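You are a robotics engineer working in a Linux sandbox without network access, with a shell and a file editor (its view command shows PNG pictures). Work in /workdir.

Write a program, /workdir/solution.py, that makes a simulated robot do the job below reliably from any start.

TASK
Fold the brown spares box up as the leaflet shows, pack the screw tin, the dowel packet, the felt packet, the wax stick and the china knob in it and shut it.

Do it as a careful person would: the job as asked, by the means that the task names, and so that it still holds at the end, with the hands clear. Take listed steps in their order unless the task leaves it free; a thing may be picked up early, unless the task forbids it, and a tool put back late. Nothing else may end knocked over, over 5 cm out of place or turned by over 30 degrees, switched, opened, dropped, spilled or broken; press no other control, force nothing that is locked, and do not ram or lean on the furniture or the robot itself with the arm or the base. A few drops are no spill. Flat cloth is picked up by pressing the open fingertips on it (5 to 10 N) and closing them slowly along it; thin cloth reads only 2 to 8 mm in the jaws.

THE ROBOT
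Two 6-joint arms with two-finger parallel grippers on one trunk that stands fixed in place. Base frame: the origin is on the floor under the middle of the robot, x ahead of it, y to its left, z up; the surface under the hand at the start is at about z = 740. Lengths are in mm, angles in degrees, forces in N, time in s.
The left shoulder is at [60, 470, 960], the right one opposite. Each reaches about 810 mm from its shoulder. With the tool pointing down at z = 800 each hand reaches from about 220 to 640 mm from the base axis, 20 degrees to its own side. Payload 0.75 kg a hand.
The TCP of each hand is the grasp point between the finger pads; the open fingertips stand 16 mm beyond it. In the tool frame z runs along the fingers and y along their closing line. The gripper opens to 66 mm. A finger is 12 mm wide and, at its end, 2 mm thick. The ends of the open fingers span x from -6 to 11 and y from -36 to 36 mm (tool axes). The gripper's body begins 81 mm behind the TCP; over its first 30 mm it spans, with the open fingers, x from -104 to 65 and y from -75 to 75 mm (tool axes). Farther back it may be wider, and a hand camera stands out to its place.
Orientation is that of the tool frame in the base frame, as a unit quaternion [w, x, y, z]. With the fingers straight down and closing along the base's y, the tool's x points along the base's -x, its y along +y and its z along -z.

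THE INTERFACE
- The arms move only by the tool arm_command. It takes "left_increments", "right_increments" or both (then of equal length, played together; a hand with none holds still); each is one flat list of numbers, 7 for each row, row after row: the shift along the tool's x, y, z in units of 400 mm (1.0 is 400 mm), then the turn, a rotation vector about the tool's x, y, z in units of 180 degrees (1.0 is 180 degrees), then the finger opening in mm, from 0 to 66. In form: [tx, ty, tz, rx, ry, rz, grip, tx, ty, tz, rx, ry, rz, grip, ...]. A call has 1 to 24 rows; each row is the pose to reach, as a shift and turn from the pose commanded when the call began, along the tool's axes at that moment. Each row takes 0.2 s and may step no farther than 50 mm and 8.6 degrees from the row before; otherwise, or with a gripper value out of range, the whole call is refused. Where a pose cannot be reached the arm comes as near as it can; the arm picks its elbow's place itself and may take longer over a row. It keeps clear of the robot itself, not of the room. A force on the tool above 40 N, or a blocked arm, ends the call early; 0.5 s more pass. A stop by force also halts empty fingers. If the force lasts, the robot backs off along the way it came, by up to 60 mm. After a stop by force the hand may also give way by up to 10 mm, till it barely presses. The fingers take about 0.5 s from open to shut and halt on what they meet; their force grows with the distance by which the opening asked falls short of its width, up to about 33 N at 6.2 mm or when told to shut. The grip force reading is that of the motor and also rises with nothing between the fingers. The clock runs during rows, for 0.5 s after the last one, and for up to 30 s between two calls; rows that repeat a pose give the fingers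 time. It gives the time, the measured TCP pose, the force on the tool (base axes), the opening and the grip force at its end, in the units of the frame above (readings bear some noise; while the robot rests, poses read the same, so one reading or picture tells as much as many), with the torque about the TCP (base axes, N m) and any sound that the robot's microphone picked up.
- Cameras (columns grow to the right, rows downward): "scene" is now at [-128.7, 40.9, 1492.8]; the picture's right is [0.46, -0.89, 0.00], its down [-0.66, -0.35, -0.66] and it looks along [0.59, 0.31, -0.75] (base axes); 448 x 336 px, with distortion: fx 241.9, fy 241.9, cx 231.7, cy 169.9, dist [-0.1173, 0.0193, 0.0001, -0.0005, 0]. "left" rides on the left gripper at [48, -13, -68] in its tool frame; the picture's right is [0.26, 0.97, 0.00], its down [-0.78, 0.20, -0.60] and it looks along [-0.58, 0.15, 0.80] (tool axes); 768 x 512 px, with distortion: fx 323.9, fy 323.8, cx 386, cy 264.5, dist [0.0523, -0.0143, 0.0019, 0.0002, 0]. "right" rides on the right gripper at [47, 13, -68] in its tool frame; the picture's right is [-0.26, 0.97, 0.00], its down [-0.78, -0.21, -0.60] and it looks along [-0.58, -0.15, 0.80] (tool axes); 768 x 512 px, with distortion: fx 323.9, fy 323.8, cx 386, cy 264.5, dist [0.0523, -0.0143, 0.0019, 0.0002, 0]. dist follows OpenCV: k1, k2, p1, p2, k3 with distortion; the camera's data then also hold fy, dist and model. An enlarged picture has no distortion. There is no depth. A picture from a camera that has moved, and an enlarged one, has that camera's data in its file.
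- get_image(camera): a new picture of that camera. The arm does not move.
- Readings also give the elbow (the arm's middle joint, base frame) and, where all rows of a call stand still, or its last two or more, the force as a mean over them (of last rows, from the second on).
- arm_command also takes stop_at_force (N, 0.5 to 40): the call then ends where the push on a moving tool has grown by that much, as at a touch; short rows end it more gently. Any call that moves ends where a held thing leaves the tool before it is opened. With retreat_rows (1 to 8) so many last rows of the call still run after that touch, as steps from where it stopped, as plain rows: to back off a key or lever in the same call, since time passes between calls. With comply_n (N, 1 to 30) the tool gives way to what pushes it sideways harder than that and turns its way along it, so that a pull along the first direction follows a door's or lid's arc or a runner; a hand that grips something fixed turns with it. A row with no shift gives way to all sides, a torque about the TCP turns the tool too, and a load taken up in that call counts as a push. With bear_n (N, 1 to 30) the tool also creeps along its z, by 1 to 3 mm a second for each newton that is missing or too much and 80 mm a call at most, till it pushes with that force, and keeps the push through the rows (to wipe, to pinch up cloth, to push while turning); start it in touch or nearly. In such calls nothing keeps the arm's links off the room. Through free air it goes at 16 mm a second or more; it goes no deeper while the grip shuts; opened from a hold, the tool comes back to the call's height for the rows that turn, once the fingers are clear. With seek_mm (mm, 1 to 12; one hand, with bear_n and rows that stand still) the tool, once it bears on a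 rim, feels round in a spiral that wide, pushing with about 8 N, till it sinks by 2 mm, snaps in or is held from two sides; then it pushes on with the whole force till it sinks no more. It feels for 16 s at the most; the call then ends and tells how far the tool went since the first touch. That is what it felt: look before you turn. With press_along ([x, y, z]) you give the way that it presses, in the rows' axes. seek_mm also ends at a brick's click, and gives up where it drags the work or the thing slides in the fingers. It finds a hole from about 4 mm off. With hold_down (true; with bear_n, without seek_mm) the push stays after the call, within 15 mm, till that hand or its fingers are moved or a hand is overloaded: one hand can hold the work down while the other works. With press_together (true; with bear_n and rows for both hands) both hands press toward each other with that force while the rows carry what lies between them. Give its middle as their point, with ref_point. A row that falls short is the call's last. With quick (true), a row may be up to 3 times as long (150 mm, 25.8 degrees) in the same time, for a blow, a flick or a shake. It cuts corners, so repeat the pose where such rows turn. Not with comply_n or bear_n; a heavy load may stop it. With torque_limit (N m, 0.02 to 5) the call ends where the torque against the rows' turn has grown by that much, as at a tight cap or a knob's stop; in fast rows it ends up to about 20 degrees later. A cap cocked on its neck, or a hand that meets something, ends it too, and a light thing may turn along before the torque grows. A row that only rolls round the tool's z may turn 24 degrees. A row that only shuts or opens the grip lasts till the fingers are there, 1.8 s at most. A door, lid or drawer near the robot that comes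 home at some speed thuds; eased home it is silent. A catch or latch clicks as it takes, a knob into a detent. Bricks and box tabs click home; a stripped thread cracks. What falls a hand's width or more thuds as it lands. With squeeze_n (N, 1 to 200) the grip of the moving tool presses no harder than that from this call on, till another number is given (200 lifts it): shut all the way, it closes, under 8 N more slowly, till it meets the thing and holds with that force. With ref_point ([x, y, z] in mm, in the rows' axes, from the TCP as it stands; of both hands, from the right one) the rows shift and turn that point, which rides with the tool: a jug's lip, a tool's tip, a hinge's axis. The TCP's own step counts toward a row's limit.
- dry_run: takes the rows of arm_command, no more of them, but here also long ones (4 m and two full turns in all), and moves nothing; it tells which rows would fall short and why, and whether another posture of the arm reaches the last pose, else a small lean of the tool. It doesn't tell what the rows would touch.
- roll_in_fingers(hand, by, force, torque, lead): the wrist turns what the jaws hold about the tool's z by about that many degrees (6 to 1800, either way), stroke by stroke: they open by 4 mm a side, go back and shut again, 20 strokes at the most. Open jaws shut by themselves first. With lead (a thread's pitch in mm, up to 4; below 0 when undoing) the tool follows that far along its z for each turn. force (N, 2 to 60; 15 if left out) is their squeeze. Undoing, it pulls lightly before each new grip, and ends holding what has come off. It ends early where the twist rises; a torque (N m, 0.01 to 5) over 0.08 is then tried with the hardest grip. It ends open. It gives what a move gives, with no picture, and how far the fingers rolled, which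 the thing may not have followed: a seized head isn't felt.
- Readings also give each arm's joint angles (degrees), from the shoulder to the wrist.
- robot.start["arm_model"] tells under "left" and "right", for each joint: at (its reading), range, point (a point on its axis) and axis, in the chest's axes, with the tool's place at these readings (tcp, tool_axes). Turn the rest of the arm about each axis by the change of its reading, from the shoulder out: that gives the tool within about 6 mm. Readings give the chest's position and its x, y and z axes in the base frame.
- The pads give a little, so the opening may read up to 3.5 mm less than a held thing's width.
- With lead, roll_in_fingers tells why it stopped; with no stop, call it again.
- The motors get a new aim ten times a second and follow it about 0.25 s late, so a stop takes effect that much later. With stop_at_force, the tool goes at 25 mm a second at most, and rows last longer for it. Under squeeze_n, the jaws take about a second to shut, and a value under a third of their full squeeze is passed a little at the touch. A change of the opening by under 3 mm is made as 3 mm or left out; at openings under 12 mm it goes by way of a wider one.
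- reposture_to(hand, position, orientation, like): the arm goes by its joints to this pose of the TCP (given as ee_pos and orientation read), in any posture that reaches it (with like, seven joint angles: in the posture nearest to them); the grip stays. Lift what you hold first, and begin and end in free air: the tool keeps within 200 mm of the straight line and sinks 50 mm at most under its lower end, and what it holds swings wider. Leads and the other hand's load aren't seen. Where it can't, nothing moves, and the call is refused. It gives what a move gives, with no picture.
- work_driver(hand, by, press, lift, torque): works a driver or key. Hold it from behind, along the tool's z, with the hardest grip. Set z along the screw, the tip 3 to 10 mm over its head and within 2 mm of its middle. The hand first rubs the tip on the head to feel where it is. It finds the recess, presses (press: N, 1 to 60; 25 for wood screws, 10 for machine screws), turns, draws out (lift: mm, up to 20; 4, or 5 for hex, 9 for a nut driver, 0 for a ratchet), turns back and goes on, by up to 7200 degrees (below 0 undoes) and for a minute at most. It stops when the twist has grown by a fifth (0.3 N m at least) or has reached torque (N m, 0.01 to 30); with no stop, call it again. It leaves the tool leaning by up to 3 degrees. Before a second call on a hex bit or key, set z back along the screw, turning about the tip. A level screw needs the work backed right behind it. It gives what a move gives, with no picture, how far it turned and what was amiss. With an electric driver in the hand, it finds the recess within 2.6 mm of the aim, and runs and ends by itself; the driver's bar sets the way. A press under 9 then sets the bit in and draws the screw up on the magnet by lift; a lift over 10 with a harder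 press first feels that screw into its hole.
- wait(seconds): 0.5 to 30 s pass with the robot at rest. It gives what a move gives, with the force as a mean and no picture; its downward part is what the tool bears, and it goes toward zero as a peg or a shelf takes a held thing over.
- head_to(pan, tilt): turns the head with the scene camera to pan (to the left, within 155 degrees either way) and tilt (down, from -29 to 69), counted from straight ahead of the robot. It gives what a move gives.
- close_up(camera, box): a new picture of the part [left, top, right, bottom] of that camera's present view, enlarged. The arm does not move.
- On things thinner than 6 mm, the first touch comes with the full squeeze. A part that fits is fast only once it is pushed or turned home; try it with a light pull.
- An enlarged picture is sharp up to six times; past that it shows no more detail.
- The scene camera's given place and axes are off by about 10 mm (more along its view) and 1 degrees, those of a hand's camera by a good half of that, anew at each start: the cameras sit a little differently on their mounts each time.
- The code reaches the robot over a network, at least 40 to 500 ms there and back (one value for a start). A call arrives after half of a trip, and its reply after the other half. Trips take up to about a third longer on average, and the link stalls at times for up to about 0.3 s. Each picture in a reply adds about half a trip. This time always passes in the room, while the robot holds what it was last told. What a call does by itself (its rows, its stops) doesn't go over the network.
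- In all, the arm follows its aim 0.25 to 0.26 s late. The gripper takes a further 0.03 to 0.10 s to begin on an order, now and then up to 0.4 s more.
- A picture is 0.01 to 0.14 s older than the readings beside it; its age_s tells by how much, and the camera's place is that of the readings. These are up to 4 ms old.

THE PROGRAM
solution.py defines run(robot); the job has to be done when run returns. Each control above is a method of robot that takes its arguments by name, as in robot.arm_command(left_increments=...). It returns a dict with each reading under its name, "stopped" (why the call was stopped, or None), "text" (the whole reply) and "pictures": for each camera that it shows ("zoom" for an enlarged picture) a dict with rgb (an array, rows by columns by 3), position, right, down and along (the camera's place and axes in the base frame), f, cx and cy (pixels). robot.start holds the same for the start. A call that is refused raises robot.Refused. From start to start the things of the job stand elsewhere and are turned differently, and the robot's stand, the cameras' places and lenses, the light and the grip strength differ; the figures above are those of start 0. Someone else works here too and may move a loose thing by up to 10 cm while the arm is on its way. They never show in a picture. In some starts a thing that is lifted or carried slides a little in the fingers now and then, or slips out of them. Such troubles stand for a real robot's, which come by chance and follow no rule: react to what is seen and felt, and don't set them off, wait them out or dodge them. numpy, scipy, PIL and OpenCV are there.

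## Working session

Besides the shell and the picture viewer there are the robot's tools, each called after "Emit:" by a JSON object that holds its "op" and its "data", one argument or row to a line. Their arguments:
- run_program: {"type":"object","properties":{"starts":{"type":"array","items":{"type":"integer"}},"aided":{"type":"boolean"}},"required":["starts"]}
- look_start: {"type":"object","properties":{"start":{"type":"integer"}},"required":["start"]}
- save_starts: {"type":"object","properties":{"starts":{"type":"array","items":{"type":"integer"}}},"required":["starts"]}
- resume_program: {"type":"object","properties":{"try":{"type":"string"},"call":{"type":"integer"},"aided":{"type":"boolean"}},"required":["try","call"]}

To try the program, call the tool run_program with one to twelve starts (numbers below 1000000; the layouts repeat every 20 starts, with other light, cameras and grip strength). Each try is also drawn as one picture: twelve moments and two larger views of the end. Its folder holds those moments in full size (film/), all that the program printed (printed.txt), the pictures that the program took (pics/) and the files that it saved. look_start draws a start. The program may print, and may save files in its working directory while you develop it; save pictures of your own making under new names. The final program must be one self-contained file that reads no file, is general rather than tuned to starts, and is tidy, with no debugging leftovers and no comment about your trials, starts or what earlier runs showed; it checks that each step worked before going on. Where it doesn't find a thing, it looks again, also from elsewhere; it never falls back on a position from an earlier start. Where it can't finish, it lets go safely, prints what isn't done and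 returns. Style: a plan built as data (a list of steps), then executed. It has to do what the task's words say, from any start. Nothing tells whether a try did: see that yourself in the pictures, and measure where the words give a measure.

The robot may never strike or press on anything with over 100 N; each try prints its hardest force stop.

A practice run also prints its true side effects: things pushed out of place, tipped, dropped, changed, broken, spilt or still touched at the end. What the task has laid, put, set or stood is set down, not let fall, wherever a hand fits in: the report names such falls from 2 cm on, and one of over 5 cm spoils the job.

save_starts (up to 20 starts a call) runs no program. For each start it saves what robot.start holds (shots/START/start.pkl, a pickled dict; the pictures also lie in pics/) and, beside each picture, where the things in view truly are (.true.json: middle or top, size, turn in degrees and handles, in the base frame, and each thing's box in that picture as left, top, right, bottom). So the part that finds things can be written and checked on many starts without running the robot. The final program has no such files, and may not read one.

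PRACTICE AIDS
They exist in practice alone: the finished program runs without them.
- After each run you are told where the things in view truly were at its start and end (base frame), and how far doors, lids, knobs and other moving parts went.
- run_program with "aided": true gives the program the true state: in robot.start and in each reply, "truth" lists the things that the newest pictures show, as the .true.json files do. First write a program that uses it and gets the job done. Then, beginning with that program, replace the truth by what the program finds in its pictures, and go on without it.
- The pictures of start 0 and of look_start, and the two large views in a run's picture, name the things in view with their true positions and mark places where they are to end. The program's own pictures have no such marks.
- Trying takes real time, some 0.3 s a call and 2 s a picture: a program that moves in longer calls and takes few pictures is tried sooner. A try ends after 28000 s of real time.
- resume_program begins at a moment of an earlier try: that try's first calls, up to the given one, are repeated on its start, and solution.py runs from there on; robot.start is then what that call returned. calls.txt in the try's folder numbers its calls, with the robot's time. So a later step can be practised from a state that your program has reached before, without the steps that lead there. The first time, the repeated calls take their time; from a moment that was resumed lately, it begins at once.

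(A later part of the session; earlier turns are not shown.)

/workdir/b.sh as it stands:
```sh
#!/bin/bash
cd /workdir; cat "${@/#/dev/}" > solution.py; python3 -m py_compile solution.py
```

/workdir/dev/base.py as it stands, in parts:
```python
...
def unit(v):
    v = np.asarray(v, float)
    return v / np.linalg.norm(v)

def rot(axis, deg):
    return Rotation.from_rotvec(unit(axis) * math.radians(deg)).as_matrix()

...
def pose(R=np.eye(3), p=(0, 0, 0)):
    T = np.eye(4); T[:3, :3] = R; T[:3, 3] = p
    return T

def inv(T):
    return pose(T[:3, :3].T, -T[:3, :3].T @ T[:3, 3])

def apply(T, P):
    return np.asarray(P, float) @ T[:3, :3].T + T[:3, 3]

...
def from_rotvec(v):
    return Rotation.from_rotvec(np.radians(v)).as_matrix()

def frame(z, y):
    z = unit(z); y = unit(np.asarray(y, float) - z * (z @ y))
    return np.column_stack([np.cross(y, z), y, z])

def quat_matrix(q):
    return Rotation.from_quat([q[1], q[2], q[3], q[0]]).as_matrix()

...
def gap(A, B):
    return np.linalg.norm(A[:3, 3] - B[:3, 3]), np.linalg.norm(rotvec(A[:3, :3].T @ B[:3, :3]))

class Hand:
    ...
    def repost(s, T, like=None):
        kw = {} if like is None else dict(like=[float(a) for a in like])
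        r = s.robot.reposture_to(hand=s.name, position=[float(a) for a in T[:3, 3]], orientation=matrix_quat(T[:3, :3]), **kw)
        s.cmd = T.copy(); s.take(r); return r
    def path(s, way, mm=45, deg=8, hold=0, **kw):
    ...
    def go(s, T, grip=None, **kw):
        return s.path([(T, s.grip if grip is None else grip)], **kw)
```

View /workdir/v/m.png

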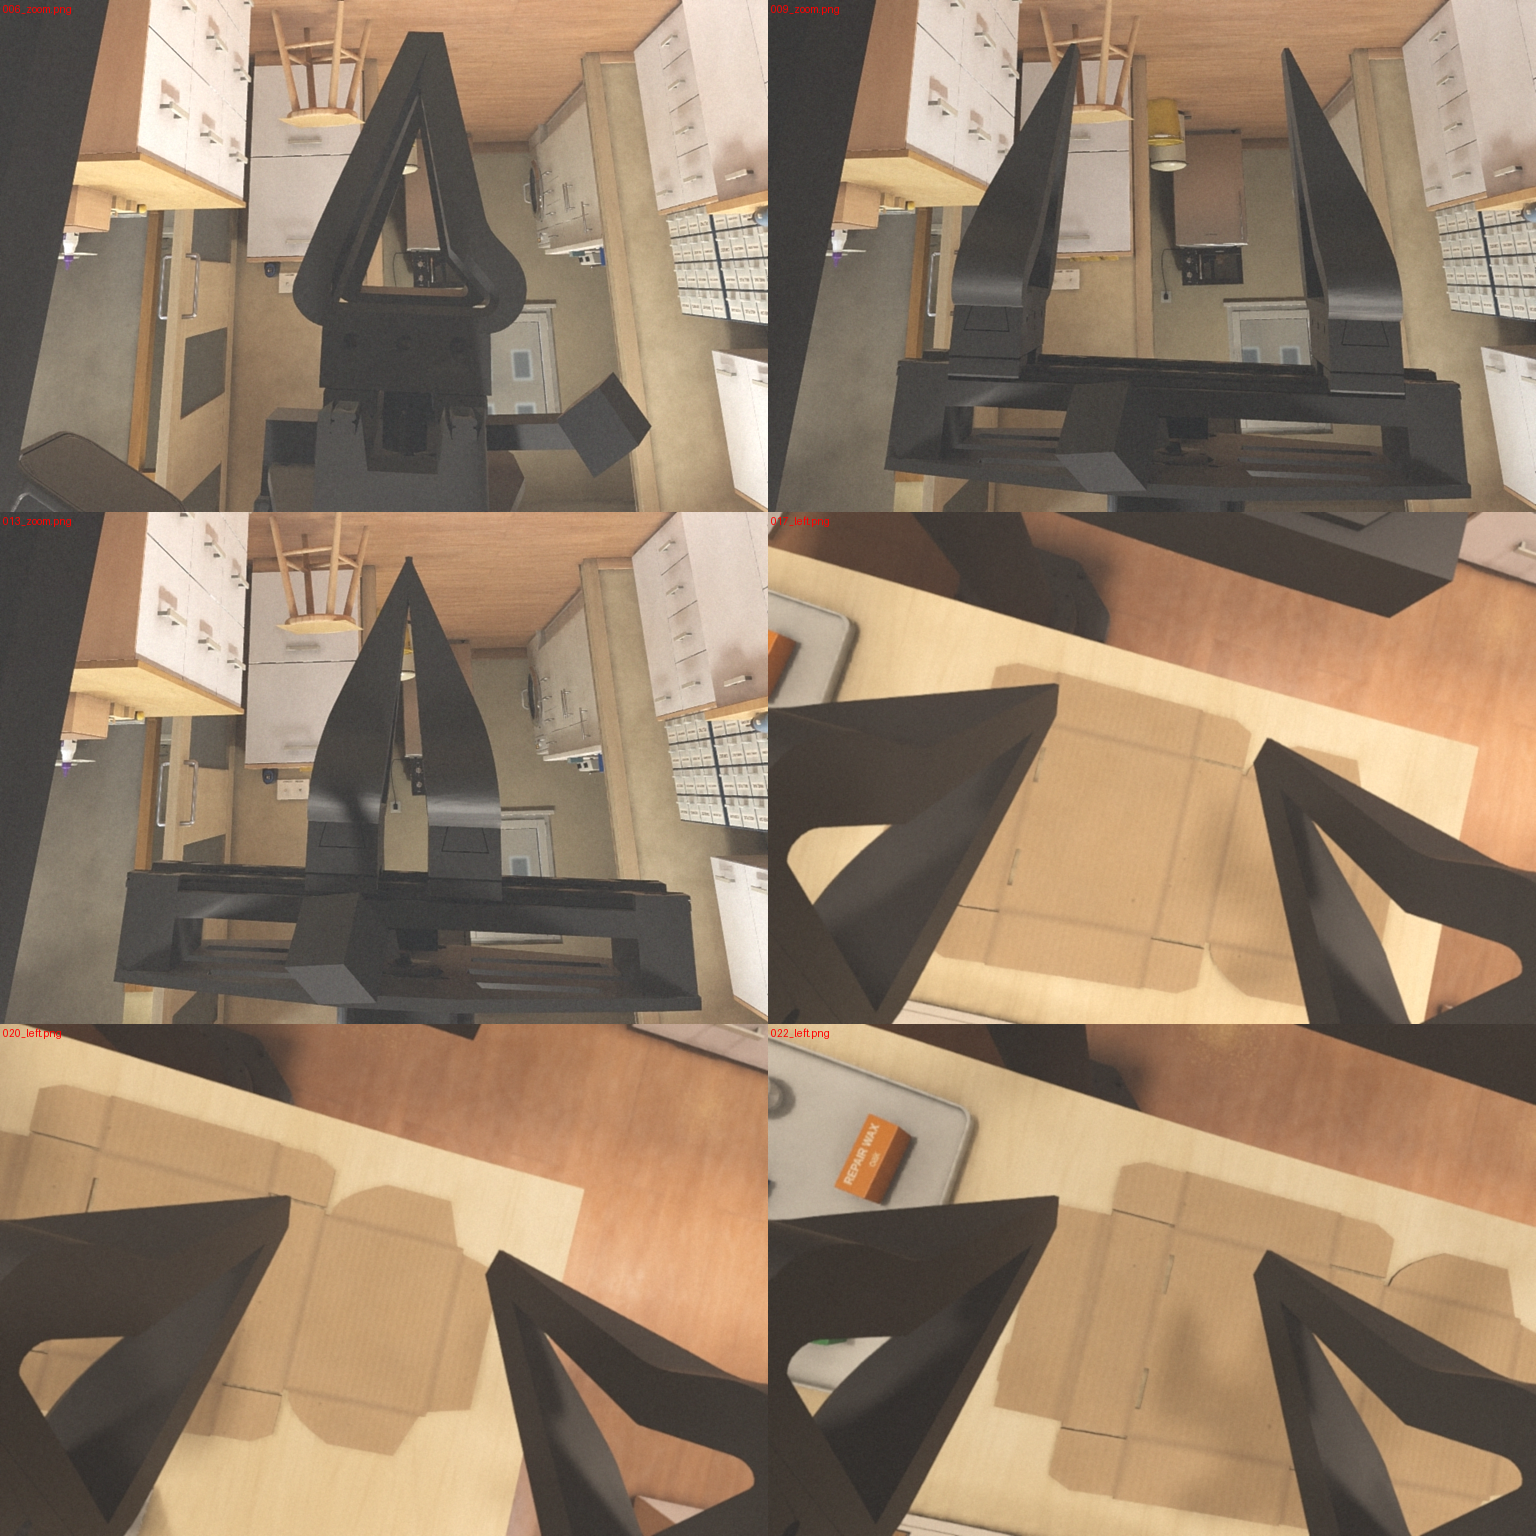

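View /workdir/v/m2.png

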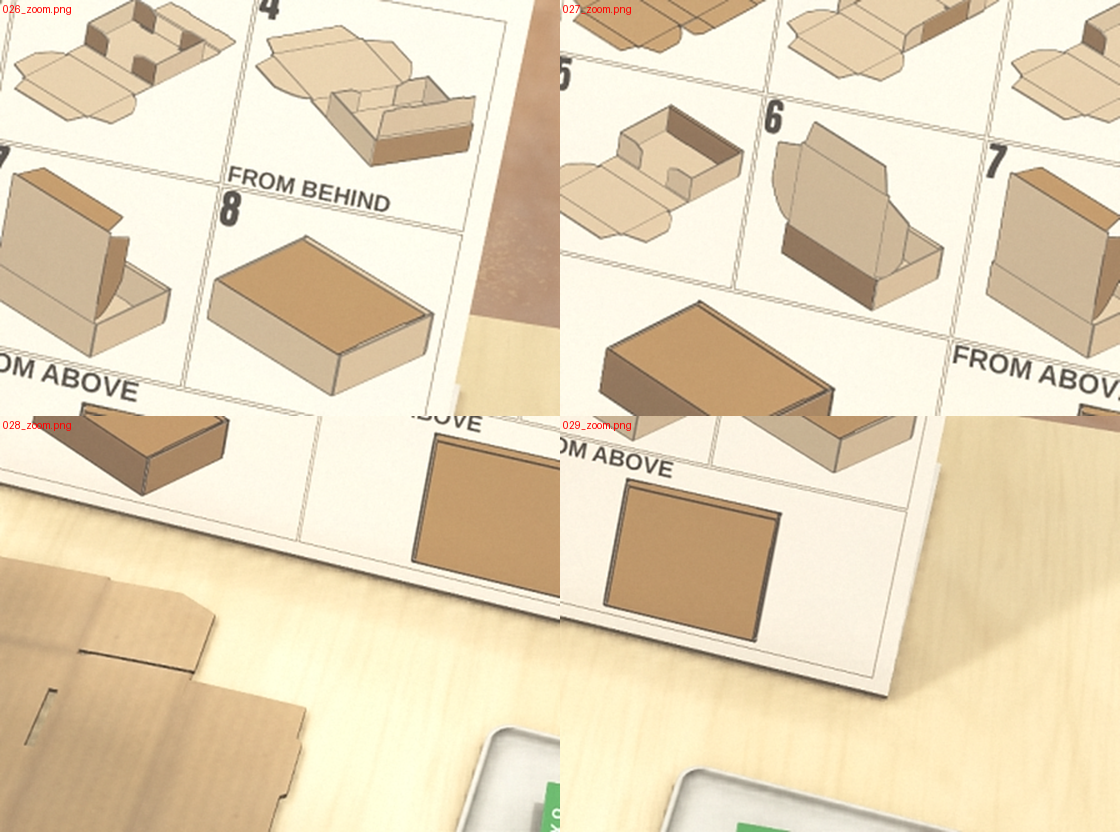

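```bash
cd /workdir; cat > geo.py <<'E'
import json,pickle,numpy as np
from collections import defaultdict
D=[]
for i in range(20):
    T={}
    for c in ('scene','left','right'):
        for t in json.load(open(f'shots/{i}/pics/000_{c}.true.json'))['things']: T[t['name']]=t
    D.append(T)
def pts(T):
    P={}
    for n,t in T.items():
        if not n.startswith('brown'): continue
        n=n[17:]
        for k in ('centre','pivot','top'):
            if k in t: P[n+':'+k]=np.array(t[k][:2])
        if 'handles' in t: P[n+':h']=np.array(t['handles'][0][:2])
    return P
poses=[(np.array(T['brown spares box']['centre'][:2]),np.radians(T['brown spares box']['yaw'])) for T in D]
R=lambda a:np.array([[np.cos(a),-np.sin(a)],[np.sin(a),np.cos(a)]])
for it in range(6):
    A=defaultdict(list)
    for T,(c,a) in zip(D,poses):
        for k,p in pts(T).items(): A[k].append(R(-a)@(p-c))
    M={k:np.mean(v,0) for k,v in A.items()}
    new=[]
    for T in D:
        P=pts(T); m=np.array([M[k] for k in P]); p=np.array(list(P.values()))
        mc,pc=m.mean(0),p.mean(0); H=(m-mc).T@(p-pc); a=np.arctan2(H[0,1]-H[1,0],H[0,0]+H[1,1]); new.append((pc-R(a)@mc,a))
    poses=new
for k in sorted(M): print(k,M[k].round(1),len(A[k]))
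print([(c.round(1).tolist(),round(np.degrees(a),2)) for c,a in poses])
E
python3 geo.py
cat > rect.py <<'E'
import json,sys,numpy as np,cv2
def load(f):
    p=json.load(open(f[:-4]+'.json')); p={k:(np.array(v) if isinstance(v,list) else v) for k,v in p.items()}; p['rgb']=cv2.imread(f)[:,:,::-1].copy(); return p
def proj(p,P):
    d=P-p['position']; z=d@p['along']; x=d@p['right']/z; y=d@p['down']/z
    if 'dist' in p:
        k1,k2,p1,p2,k3=p['dist']; r=x*x+y*y; s=1+k1*r+k2*r*r
        x,y=x*s+2*p1*x*y+p2*(r+2*x*x), y*s+p1*(r+2*y*y)+2*p2*x*y
    return np.stack([p['f']*x+p['cx'],p.get('fy',p['f'])*y+p['cy']],-1)
if __name__=='__main__':
    p=load(sys.argv[1]); xs,ys=np.meshgrid(np.arange(900,100,-1.),np.arange(900,-300,-1.),indexing='ij')
    uv=proj(p,np.stack([xs,ys,0*xs+740],-1)).astype('f4')
    im=cv2.remap(p['rgb'],uv[...,0],uv[...,1],cv2.INTER_CUBIC)
    for x in range(100,901,100): cv2.line(im,(0,900-x),(1200,900-x),(0,0,255),1); cv2.putText(im,str(x),(2,898-x),0,.4,(255,0,0))
    for y in range(-300,901,100): cv2.line(im,(900-y,0),(900-y,800),(0,0,255),1); cv2.putText(im,str(y),(902-y,10),0,.4,(255,0,0))
    cv2.imwrite(sys.argv[2],im[:,:,::-1])
E
python3 rect.py runs/003_start13/pics/003_scene.png v/m.png
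```

```text
:centre [0. 0.] 20
back wall:centre [  0.  109.1] 15
back wall:pivot [-0.  81.5] 15
front wall:centre [   0.2 -109.3] 20
front wall:pivot [  0.1 -81.8] 20
inner wall:centre [   0.2 -170.6] 18
inner wall:h [ 1.000e-01 -1.898e+02] 18
inner wall:pivot [   0.  -143.4] 18
inside:top [0.  1.7] 20
left back ear:centre [-124.1  107.5] 16
left back ear:h [-113.3  129.9] 16
left back ear:pivot [-124.7   78. ] 16
left front ear:centre [-124.  -107.8] 20
left front ear:h [-113.1 -130.3] 20
left front ear:pivot [-124.7  -78.3] 20
left lid wing:centre [-113.6  216.6] 4
left lid wing:h [-131.4  229.5] 4
left lid wing:pivot [-92.3 213.1] 4
left side:centre [-124.1   -0.2] 20
left side:pivot [-96.4  -0.1] 20
lid:centre [-1.000e-01  2.134e+02] 2
lid:pivot [ -0.4 136.4] 2
right back ear:centre [123.7 107.5] 1
right back ear:h [119.7 130.6] 1
right back ear:pivot [124.3  78.4] 1
right front ear:centre [ 124.1 -107.6] 10
right front ear:h [ 119.8 -130. ] 10
right front ear:pivot [124.9 -78.1] 10
right side:centre [124.   0.] 8
right side:pivot [96.4 -0.1] 8
wall top:centre [   0.  -140.2] 19
wall top:pivot [   0.2 -136.6] 19
[([468.8, 388.0], np.float64(36.05)), ([451.2, 395.7], np.float64(5.94)), ([431.8, 387.2], np.float64(-4.68)), ([455.1, 398.6], np.float64(-16.65)), ([478.6, 398.1], np.float64(-7.1)), ([466.1, 350.0], np.float64(18.7)), ([483.9, 311.1], np.float64(5.18)), ([423.3, 401.1], np.float64(29.88)), ([398.0, 422.7], np.float64(-24.2)), ([379.9, 403.8], np.float64(23.07)), ([447.9, 404.9], np.float64(-8.52)), ([448.9, 403.7], np.float64(10.58)), ([467.8, 365.5], np.float64(10.38)), ([463.3, 361.9], np.float64(0.37)), ([428.6, 404.5], np.float64(-10.55)), ([436.9, 339.9], np.float64(15.74)), ([447.8, 349.1], np.float64(-2.74)), ([413.2, 380.1], np.float64(-29.45)), ([489.0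, 377.7], np.float64(14.87)), ([458.5, 397.0], np.float64(-8.78))]
```

View /workdir/v/m.png

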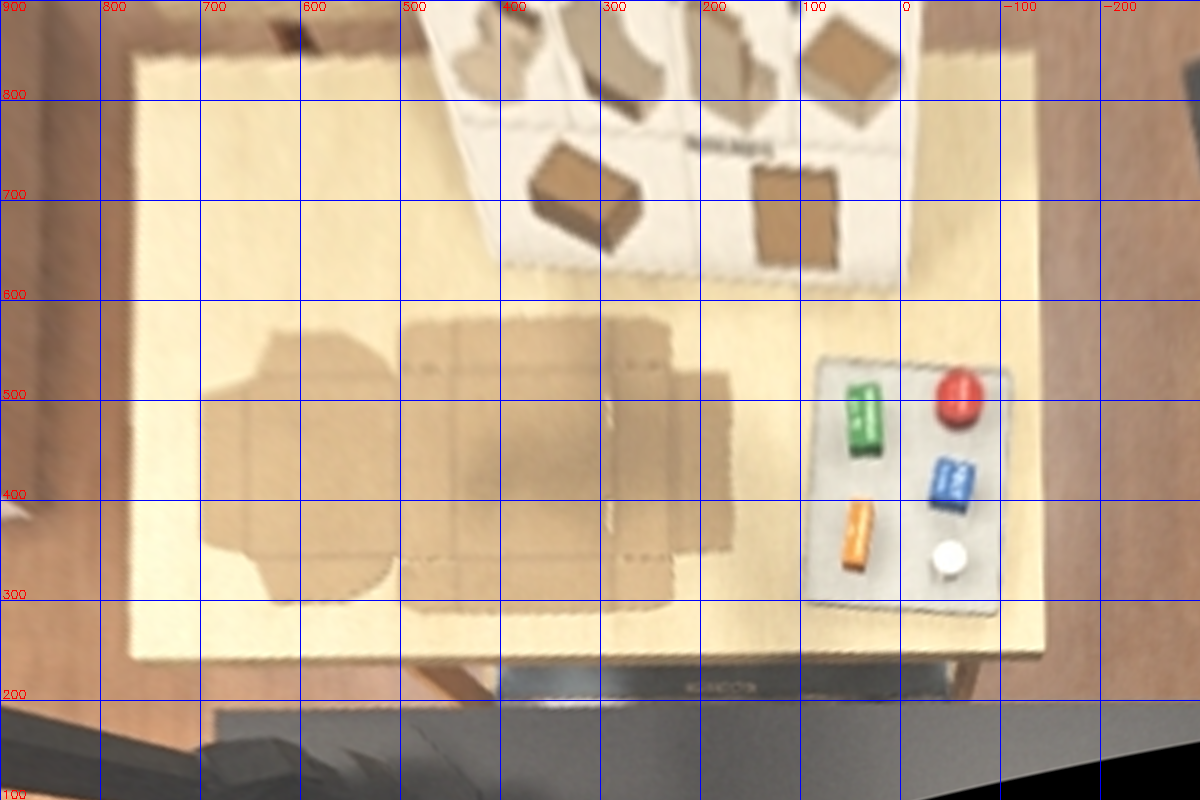

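```bash
cd /workdir; cat > rect2.py <<'E'
from rect import *
from scipy.optimize import least_squares
from scipy.spatial.transform import Rotation as Ro
from scipy.ndimage import map_coordinates as mc, gaussian_filter as gf
a=np.radians(0.37); Rb=np.array([[np.cos(a),-np.sin(a),0],[np.sin(a),np.cos(a),0],[0,0,1]]); cb=np.array([463.3,361.9,742.7])
def cam(p,x):
    q=dict(p); R=Ro.from_rotvec(np.radians(x[:3])).as_matrix()
    for k in ('right','down','along'): q[k]=R@p[k]
    q['position']=p['position']+x[3:]; return q
def rect(p,s=2.5):
    us,vs=np.meshgrid(np.arange(170,-170,-1/s),np.arange(350,-210,-1/s),indexing='ij')
    uv=proj(p,np.stack([us,vs,0*us],-1)@Rb.T+cb).astype('f4')
    return cv2.remap(p['rgb'],uv[...,0],uv[...,1],cv2.INTER_CUBIC)
C={'022':[((-96.4,-78.2),(406.5,200)),((-151.7,-78.2),(418.5,148)),((-96.4,78.2),(563,243)),((96.4,-78.2),(358.5,414)),((-151.7,78.2),(573,190))],
   '020':[((-96.4,-78.2),(99,126)),((-151.7,-78.2),(111,72)),((-151.7,78.2),(279,120)),((96.4,78.2),(223,361)),((-92.3,290),(457,223)),((92.3,290),(424,389))]}
out=[]
for n,c in C.items():
    p=load(f'runs/005_start13/pics/{n}_left.png')
    P=np.array([[*k,0] for k,_ in c])@Rb.T+cb; uv=np.array([u for _,u in c])
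    r=least_squares(lambda x:np.r_[(proj(cam(p,x),P)-uv).ravel(),x[3:]/10],np.zeros(6)); print(r.x.round(1),r.fun.round(1))
    im=rect(cam(p,r.x)); s=2.5
    for u in range(-150,151,50): cv2.line(im,(0,int((170-u)*s)),(1400,int((170-u)*s)),(0,0,255),1); cv2.putText(im,str(u),(2,int((170-u)*s)),0,.4,(255,0,0))
    for v in range(-200,351,50): cv2.line(im,(int((350-v)*s),0),(int((350-v)*s),900),(0,0,255),1); cv2.putText(im,str(v),(int((350-v)*s),10),0,.4,(255,0,0))
    out.append(im)
im=np.where((np.arange(1400)>600)[None,:,None],out[0],out[1])
cv2.imwrite('v/m.png',im[:,:,::-1])
E
python3 rect2.py
```

```text
[-3.4  5.   1.9 24.4  8.9  7.9] [ 0.2  2.7  1.2 -1.4 -0.6  0.1 -0.5  0.1 -0.2 -1.3  2.4  0.9  0.8]
[ -1.2   2.4   1.1  17.8 -10.3  13.7] [-2.   1.9  0.3  0.1  0.5  0.4 -1.2 -3.4  2.   1.5  0.6 -0.3  1.8 -1.
  1.4]
```

View /workdir/v/m.png

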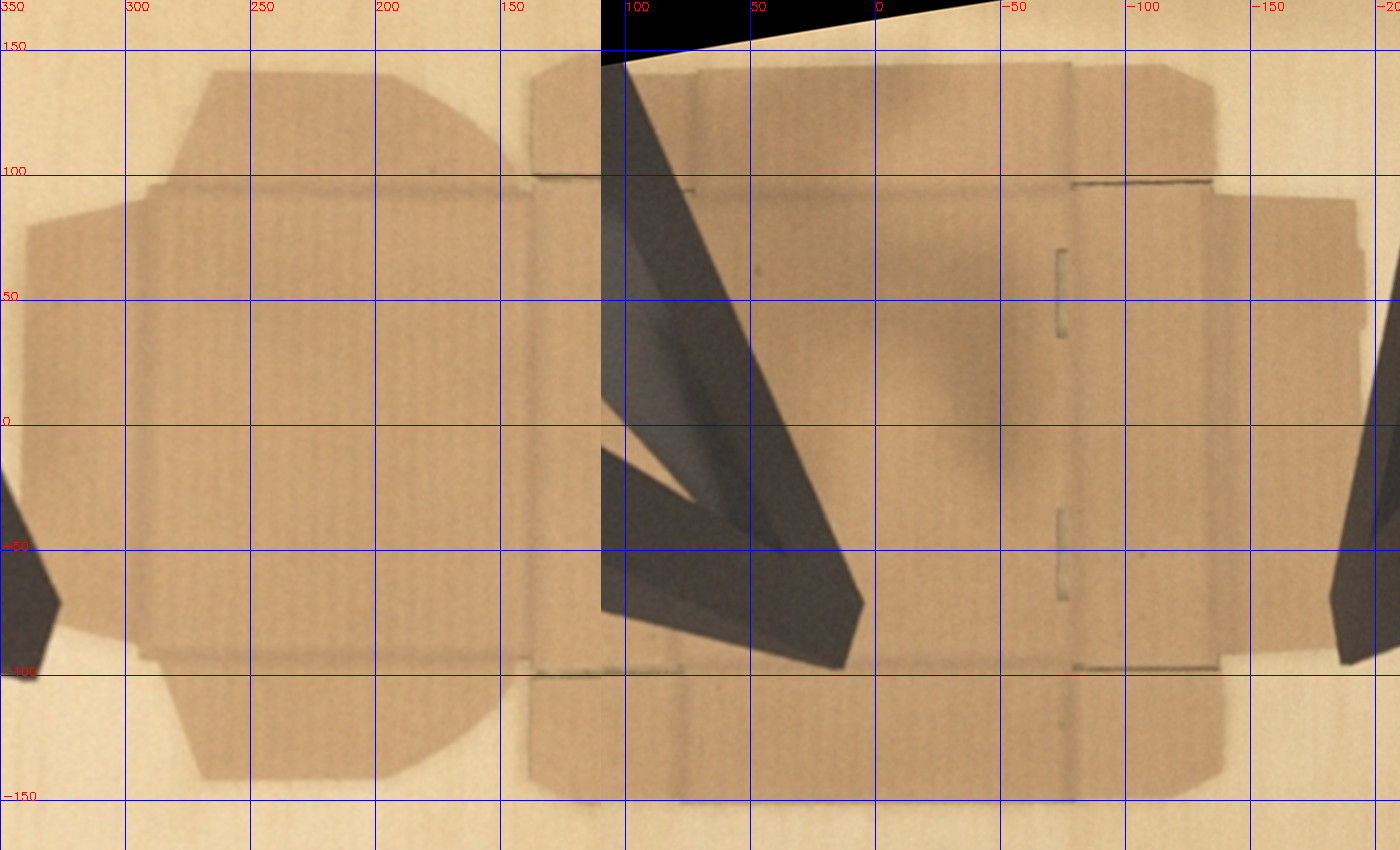

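```bash
cd /workdir; cat > t1.py <<'E'
import sys; sys.path.insert(0,'dev')
from base import *
import pickle
from PIL import Image
np.set_printoptions(precision=2,suppress=True,linewidth=200)
ims=[]
for i in range(20):
    d=pickle.load(open(f'shots/{i}/start.pkl','rb')); p=d['pictures']['left']
    T=pose(quat_matrix(d['left_orientation']),d['left_ee_pos']); C=pose(np.column_stack([p['right'],p['down'],p['along']]),p['position'])
    M=inv(T)@C
    print(i,M[:3,3],M[:3,2],M[:3,0],p['f'],p['cx'],p['cy'],p['dist'][:2],p['rgb'].shape)
    ims.append(Image.fromarray(p['rgb']).resize((384,256)))
W=Image.new('RGB',(384*4,256*5))
for k,im in enumerate(ims): W.paste(im,(k%4*384,k//4*256))
W.save('v/m.png')
E
python3 t1.py
```

```text
0 [ 47.65 -12.09 -68.39] [-0.58  0.15  0.8 ] [ 0.26  0.97 -0.  ] 323.9 386.0 264.5 [ 0.05 -0.01] (512, 768, 3)
1 [ 47.05 -12.35 -68.73] [-0.58  0.15  0.8 ] [0.26 0.97 0.  ] 323.9 386.0 264.5 [ 0.05 -0.01] (512, 768, 3)
2 [ 47.82 -12.72 -68.27] [-0.58  0.15  0.8 ] [ 0.26  0.97 -0.  ] 323.9 386.0 264.5 [ 0.05 -0.01] (512, 768, 3)
3 [ 47.46 -12.74 -68.72] [-0.57  0.15  0.8 ] [ 0.26  0.97 -0.  ] 323.9 386.0 264.5 [ 0.05 -0.01] (512, 768, 3)
4 [ 47.05 -12.53 -68.48] [-0.58  0.15  0.8 ] [0.26 0.97 0.  ] 323.9 386.0 264.5 [ 0.05 -0.01] (512, 768, 3)
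5 [ 47.35 -12.53 -68.27] [-0.58  0.15  0.8 ] [ 0.25  0.97 -0.  ] 323.9 386.0 264.5 [ 0.05 -0.01] (512, 768, 3)
6 [ 47.25 -12.09 -68.6 ] [-0.58  0.15  0.8 ] [0.26 0.97 0.  ] 323.9 386.0 264.5 [ 0.05 -0.01] (512, 768, 3)
7 [ 47.39 -12.29 -68.62] [-0.58  0.15  0.8 ] [0.26 0.97 0.  ] 323.9 386.0 264.5 [ 0.05 -0.01] (512, 768, 3)
8 [ 47.36 -12.56 -68.15] [-0.58  0.15  0.8 ] [ 0.26  0.97 -0.  ] 323.9 386.0 264.5 [ 0.05 -0.01] (512, 768, 3)
9 [ 47.46 -12.02 -68.68] [-0.58  0.15  0.8 ] [0.26 0.97 0.  ] 323.9 386.0 264.5 [ 0.05 -0.01] (512, 768, 3)
10 [ 43.38 -11.22 -62.61] [-0.58  0.15  0.8 ] [ 0.26  0.97 -0.  ] 323.9 386.0 264.5 [ 0.05 -0.01] (512, 768, 3)
11 [ 47.82 -12.88 -68.4 ] [-0.58  0.15  0.8 ] [ 0.26  0.97 -0.  ] 323.9 386.0 264.5 [ 0.05 -0.01] (512, 768, 3)
12 [ 47.85 -12.39 -68.19] [-0.58  0.15  0.8 ] [0.25 0.97 0.  ] 323.9 386.0 264.5 [ 0.05 -0.01] (512, 768, 3)
13 [ 47.32 -12.28 -68.2 ] [-0.58  0.15  0.8 ] [0.26 0.97 0.  ] 323.9 386.0 264.5 [ 0.05 -0.01] (512, 768, 3)
14 [ 47.11 -12.29 -68.29] [-0.57  0.15  0.8 ] [ 0.25  0.97 -0.  ] 323.9 386.0 264.5 [ 0.05 -0.01] (512, 768, 3)
15 [ 47.12 -12.58 -68.3 ] [-0.58  0.15  0.8 ] [ 0.26  0.97 -0.  ] 323.9 386.0 264.5 [ 0.05 -0.01] (512, 768, 3)
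16 [ 47.51 -12.75 -68.42] [-0.58  0.15  0.8 ] [0.26 0.97 0.  ] 323.9 386.0 264.5 [ 0.05 -0.01] (512, 768, 3)
17 [ 47.49 -12.82 -68.47] [-0.58  0.15  0.8 ] [ 0.26  0.97 -0.  ] 323.9 386.0 264.5 [ 0.05 -0.01] (512, 768, 3)
18 [ 47.09 -12.75 -68.44] [-0.58  0.15  0.8 ] [0.26 0.97 0.  ] 323.9 386.0 264.5 [ 0.05 -0.01] (512, 768, 3)
19 [ 47.3  -12.26 -68.56] [-0.58  0.15  0.8 ] [0.26 0.97 0.  ] 323.9 386.0 264.5 [ 0.05 -0.01] (512, 768, 3)
```

View /workdir/v/m.png

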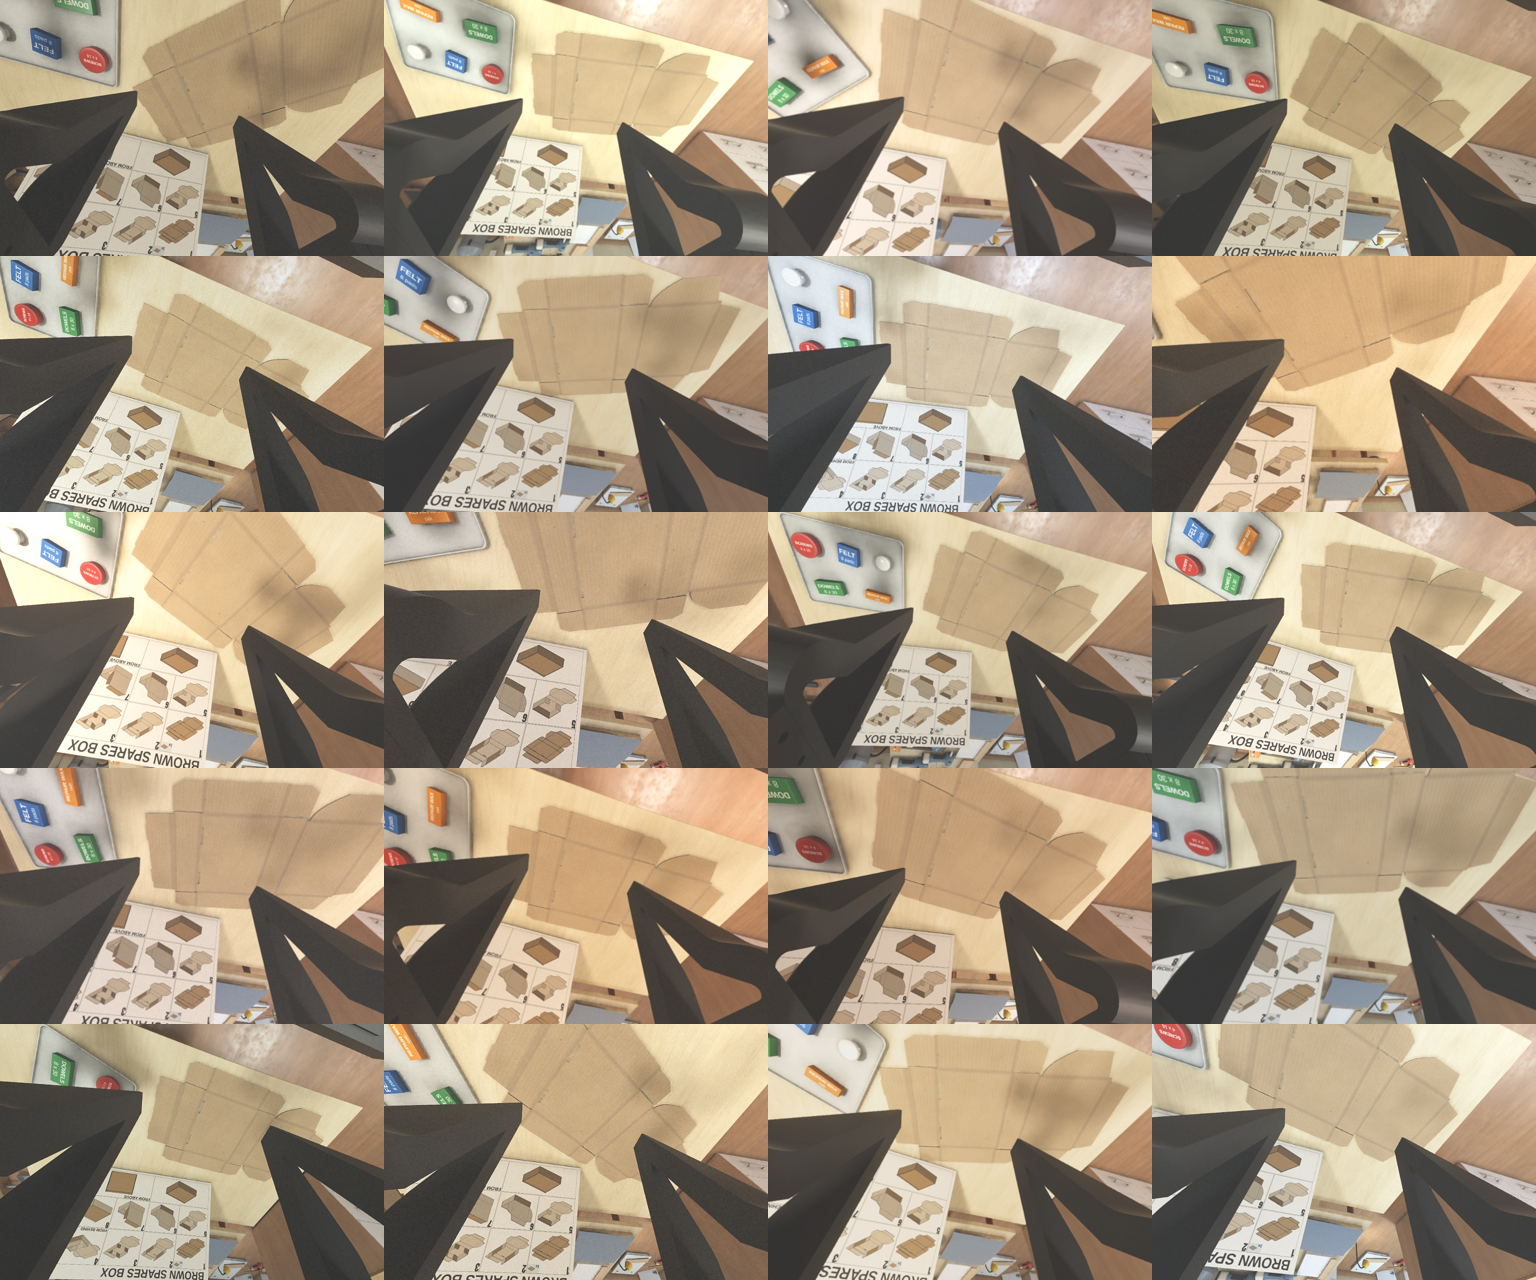

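```bash
cd /workdir; cat > dev/kin.py <<'E'

SIDE = {'left': -1, 'right': 1}
Q_LOW = np.array([-175, -104, 2, -175, -105, -175.])
Q_HIGH = np.array([175, 70, 178, 175, 126, 175.])
TOOL_AXES = np.array([[0, 0, 1], [0, 1, 0], [-1, 0, 0.]])

def rx(a):
    c, s = math.cos(math.radians(a)), math.sin(math.radians(a))
    return np.array([[1, 0, 0], [0, c, -s], [0, s, c]])
def ry(a):
    c, s = math.cos(math.radians(a)), math.sin(math.radians(a))
    return np.array([[c, 0, s], [0, 1, 0], [-s, 0, c]])
def rz(a):
    c, s = math.cos(math.radians(a)), math.sin(math.radians(a))
    return np.array([[c, -s, 0], [s, c, 0], [0, 0, 1]])

def chain(name, q):
    m = SIDE[name]
    S = np.array([60, -470. * m, 960])
    R1 = rz(m * q[0]); R2 = R1 @ ry(q[1]); E = S + R2 @ [59.55, 0, 300]
    R3 = R2 @ ry(q[2] - 90); W = E + R3[:, 0] * 300
    R4 = R3 @ rx(m * q[3]); R5 = R4 @ ry(q[4]); R6 = R5 @ rx(m * q[5])
    T = pose(R6 @ TOOL_AXES, W + R6[:, 0] * 199.7)
    axes = np.array([m * Z, R1[:, 1], R1[:, 1], m * R3[:, 0], R4[:, 1], m * R5[:, 0]])
    return T, np.array([S, S, E, W, W, W]), axes

def fk(name, q):
    return chain(name, q)[0]

def ik(name, T, near=None):
    m = SIDE[name]
    R6 = T[:3, :3] @ TOOL_AXES.T
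    d = T[:3, 3] - 199.7 * R6[:, 0] - [60, -470. * m, 960]
    a, b, L = math.hypot(59.55, 300), 300., np.linalg.norm(d)
    if L > a + b - 0.5 or L < 80:
        return None
    phi = math.degrees(math.atan2(d[1], d[0]))
    up = math.degrees(math.atan2(d[2], math.hypot(d[0], d[1])))
    A = math.degrees(math.acos((a * a + L * L - b * b) / (2 * a * L)))
    B = math.degrees(math.acos((b * b + L * L - a * a) / (2 * b * L)))
    q2 = 90 - up - A - math.degrees(math.atan2(59.55, 300))
    q3 = B - up + 90 - q2
    M = (rz(phi) @ ry(q2 + q3 - 90)).T @ R6
    out = []
    for s in (1, -1):
        q5 = s * math.degrees(math.acos(np.clip(M[0, 0], -1, 1)))
        q4 = math.degrees(math.atan2(s * M[1, 0], -s * M[2, 0]))
        q6 = math.degrees(math.atan2(s * M[0, 1], s * M[0, 2]))
        out.append(np.array([m * phi, q2, q3, m * q4, q5, m * q6]))
    return out[0] if near is None else min(out, key=lambda q: np.abs(q - near)[3:].sum())
E
cat > dev/e1.py <<'E'
import pickle
def run(robot):
    L=Hand(robot,'left'); R=Hand(robot,'right')
    b=[t for t in robot.start['truth'] if t['name']=='brown spares box'][0]
    B=pose(rz(b['yaw']),b['centre']); log=[]
    def shot(H):
        r=robot.get_image(camera=H.name); p=r['pictures'][H.name]
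        log.append(dict(hand=H.name,cmd=H.cmd.copy(),r={k:v for k,v in r.items() if k not in('pictures','text')},pic={k:(v if k!='rgb' else cv2.imencode('.png',v)[1]) for k,v in p.items()}))
    L.repost(pose(ry(20)@frame(-Z,Y),(400,400,880)))
    for g in (66,45,25,10,0,66):
        L.go(L.cmd,g,hold=6); shot(L)
    R.repost(pose(ry(20)@frame(-Z,Y),(420,0,900)))
    for g in (66,45,25,10,0,66):
        R.go(R.cmd,g,hold=6); shot(R)
    R.repost(pose(frame(-Z,Y),(300,-300,1000)))
    rng=np.random.default_rng(int(b['centre'][0])); n=0
    while n<22:
        yaw=rng.choice([0,90,-90,150,-150])+rng.uniform(-15,15); az=rng.uniform(0,360)
        Rt=rot(rz(az)@X,rng.uniform(0,50))@rz(yaw)@frame(-Z,Y)
        look=Rt@unit([-.3,.05,.95])
        if look[2]>-0.6: continue
        tgt=apply(B,[rng.uniform(-60,60),rng.uniform(-60,160),0]); cam=tgt-look*rng.uniform(200,330)
        T=pose(Rt,cam-Rt@[47.4,-12.5,-68.4]); q=ik('left',T)
        if q is None or (q<Q_LOW+10).any() or (q>Q_HIGH-10).any() or abs(q[4])<25 or abs(q[3])>90: continue
        P=apply(T,[[x,y,z] for x in(-104,65) for y in(-75,75) for z in(-81,-150)]+[[0,0,16],[0,0,-200]])
        if P[:,2].min()<810 or P[:,0].max()>600 or P[:,0].min()<240: continue
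        n+=1
        try: L.repost(T,like=[q[0],q[1],0,*q[2:]])
        except robot.Refused as e: print(e); continue
        L.go(T,hold=2); shot(L)
    pickle.dump(log,open('log.pkl','wb'))
E
./b.sh base.py kin.py e1.py; python3 -c "
exec(open('solution.py').read())
import pickle
for i in range(3):
  d=pickle.load(open(f'shots/{i}/start.pkl','rb'))
  for h in('left','right'):
    q=np.delete(d['arm_model'][h]['at'],2); T=fk(h,q); print(T[:3,3].round(1),d[h+'_ee_pos'],gap(T,pose(quat_matrix(d[h+'_orientation']),d[h+'_ee_pos'])), (ik(h,T)-q).round(2))
"
```

```text
[ 384.8  285.1 1039.6] [384.8, 284.9, 1039.5] (np.float64(0.21298370979062645), np.float64(0.12415087039133715)) [ 0. -0.  0.  0.  0.  0.]
[ 345.2  -77.  1000.4] [345.2, -77.0, 1000.0] (np.float64(0.4021705651455999), np.float64(0.10020705475698978)) [ 0. -0.  0.  0.  0. -0.]
[ 312.9  278.5 1122.8] [312.8, 278.5, 1122.7] (np.float64(0.11804911424767384), np.float64(0.08824616732975361)) [-0. -0.  0.  0.  0. -0.]
Traceback (most recent call last):
  File "<string>", line 7, in <module>
    q=np.delete(d['arm_model'][h]['at'],2); T=fk(h,q); print(T[:3,3].round(1),d[h+'_ee_pos'],gap(T,pose(quat_matrix(d[h+'_orientation']),d[h+'_ee_pos'])), (ik(h,T)-q).round(2))
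                                                                                                                                                            ~~~~~~~^~
TypeError: unsupported operand type(s) for -: 'NoneType' and 'float'
```

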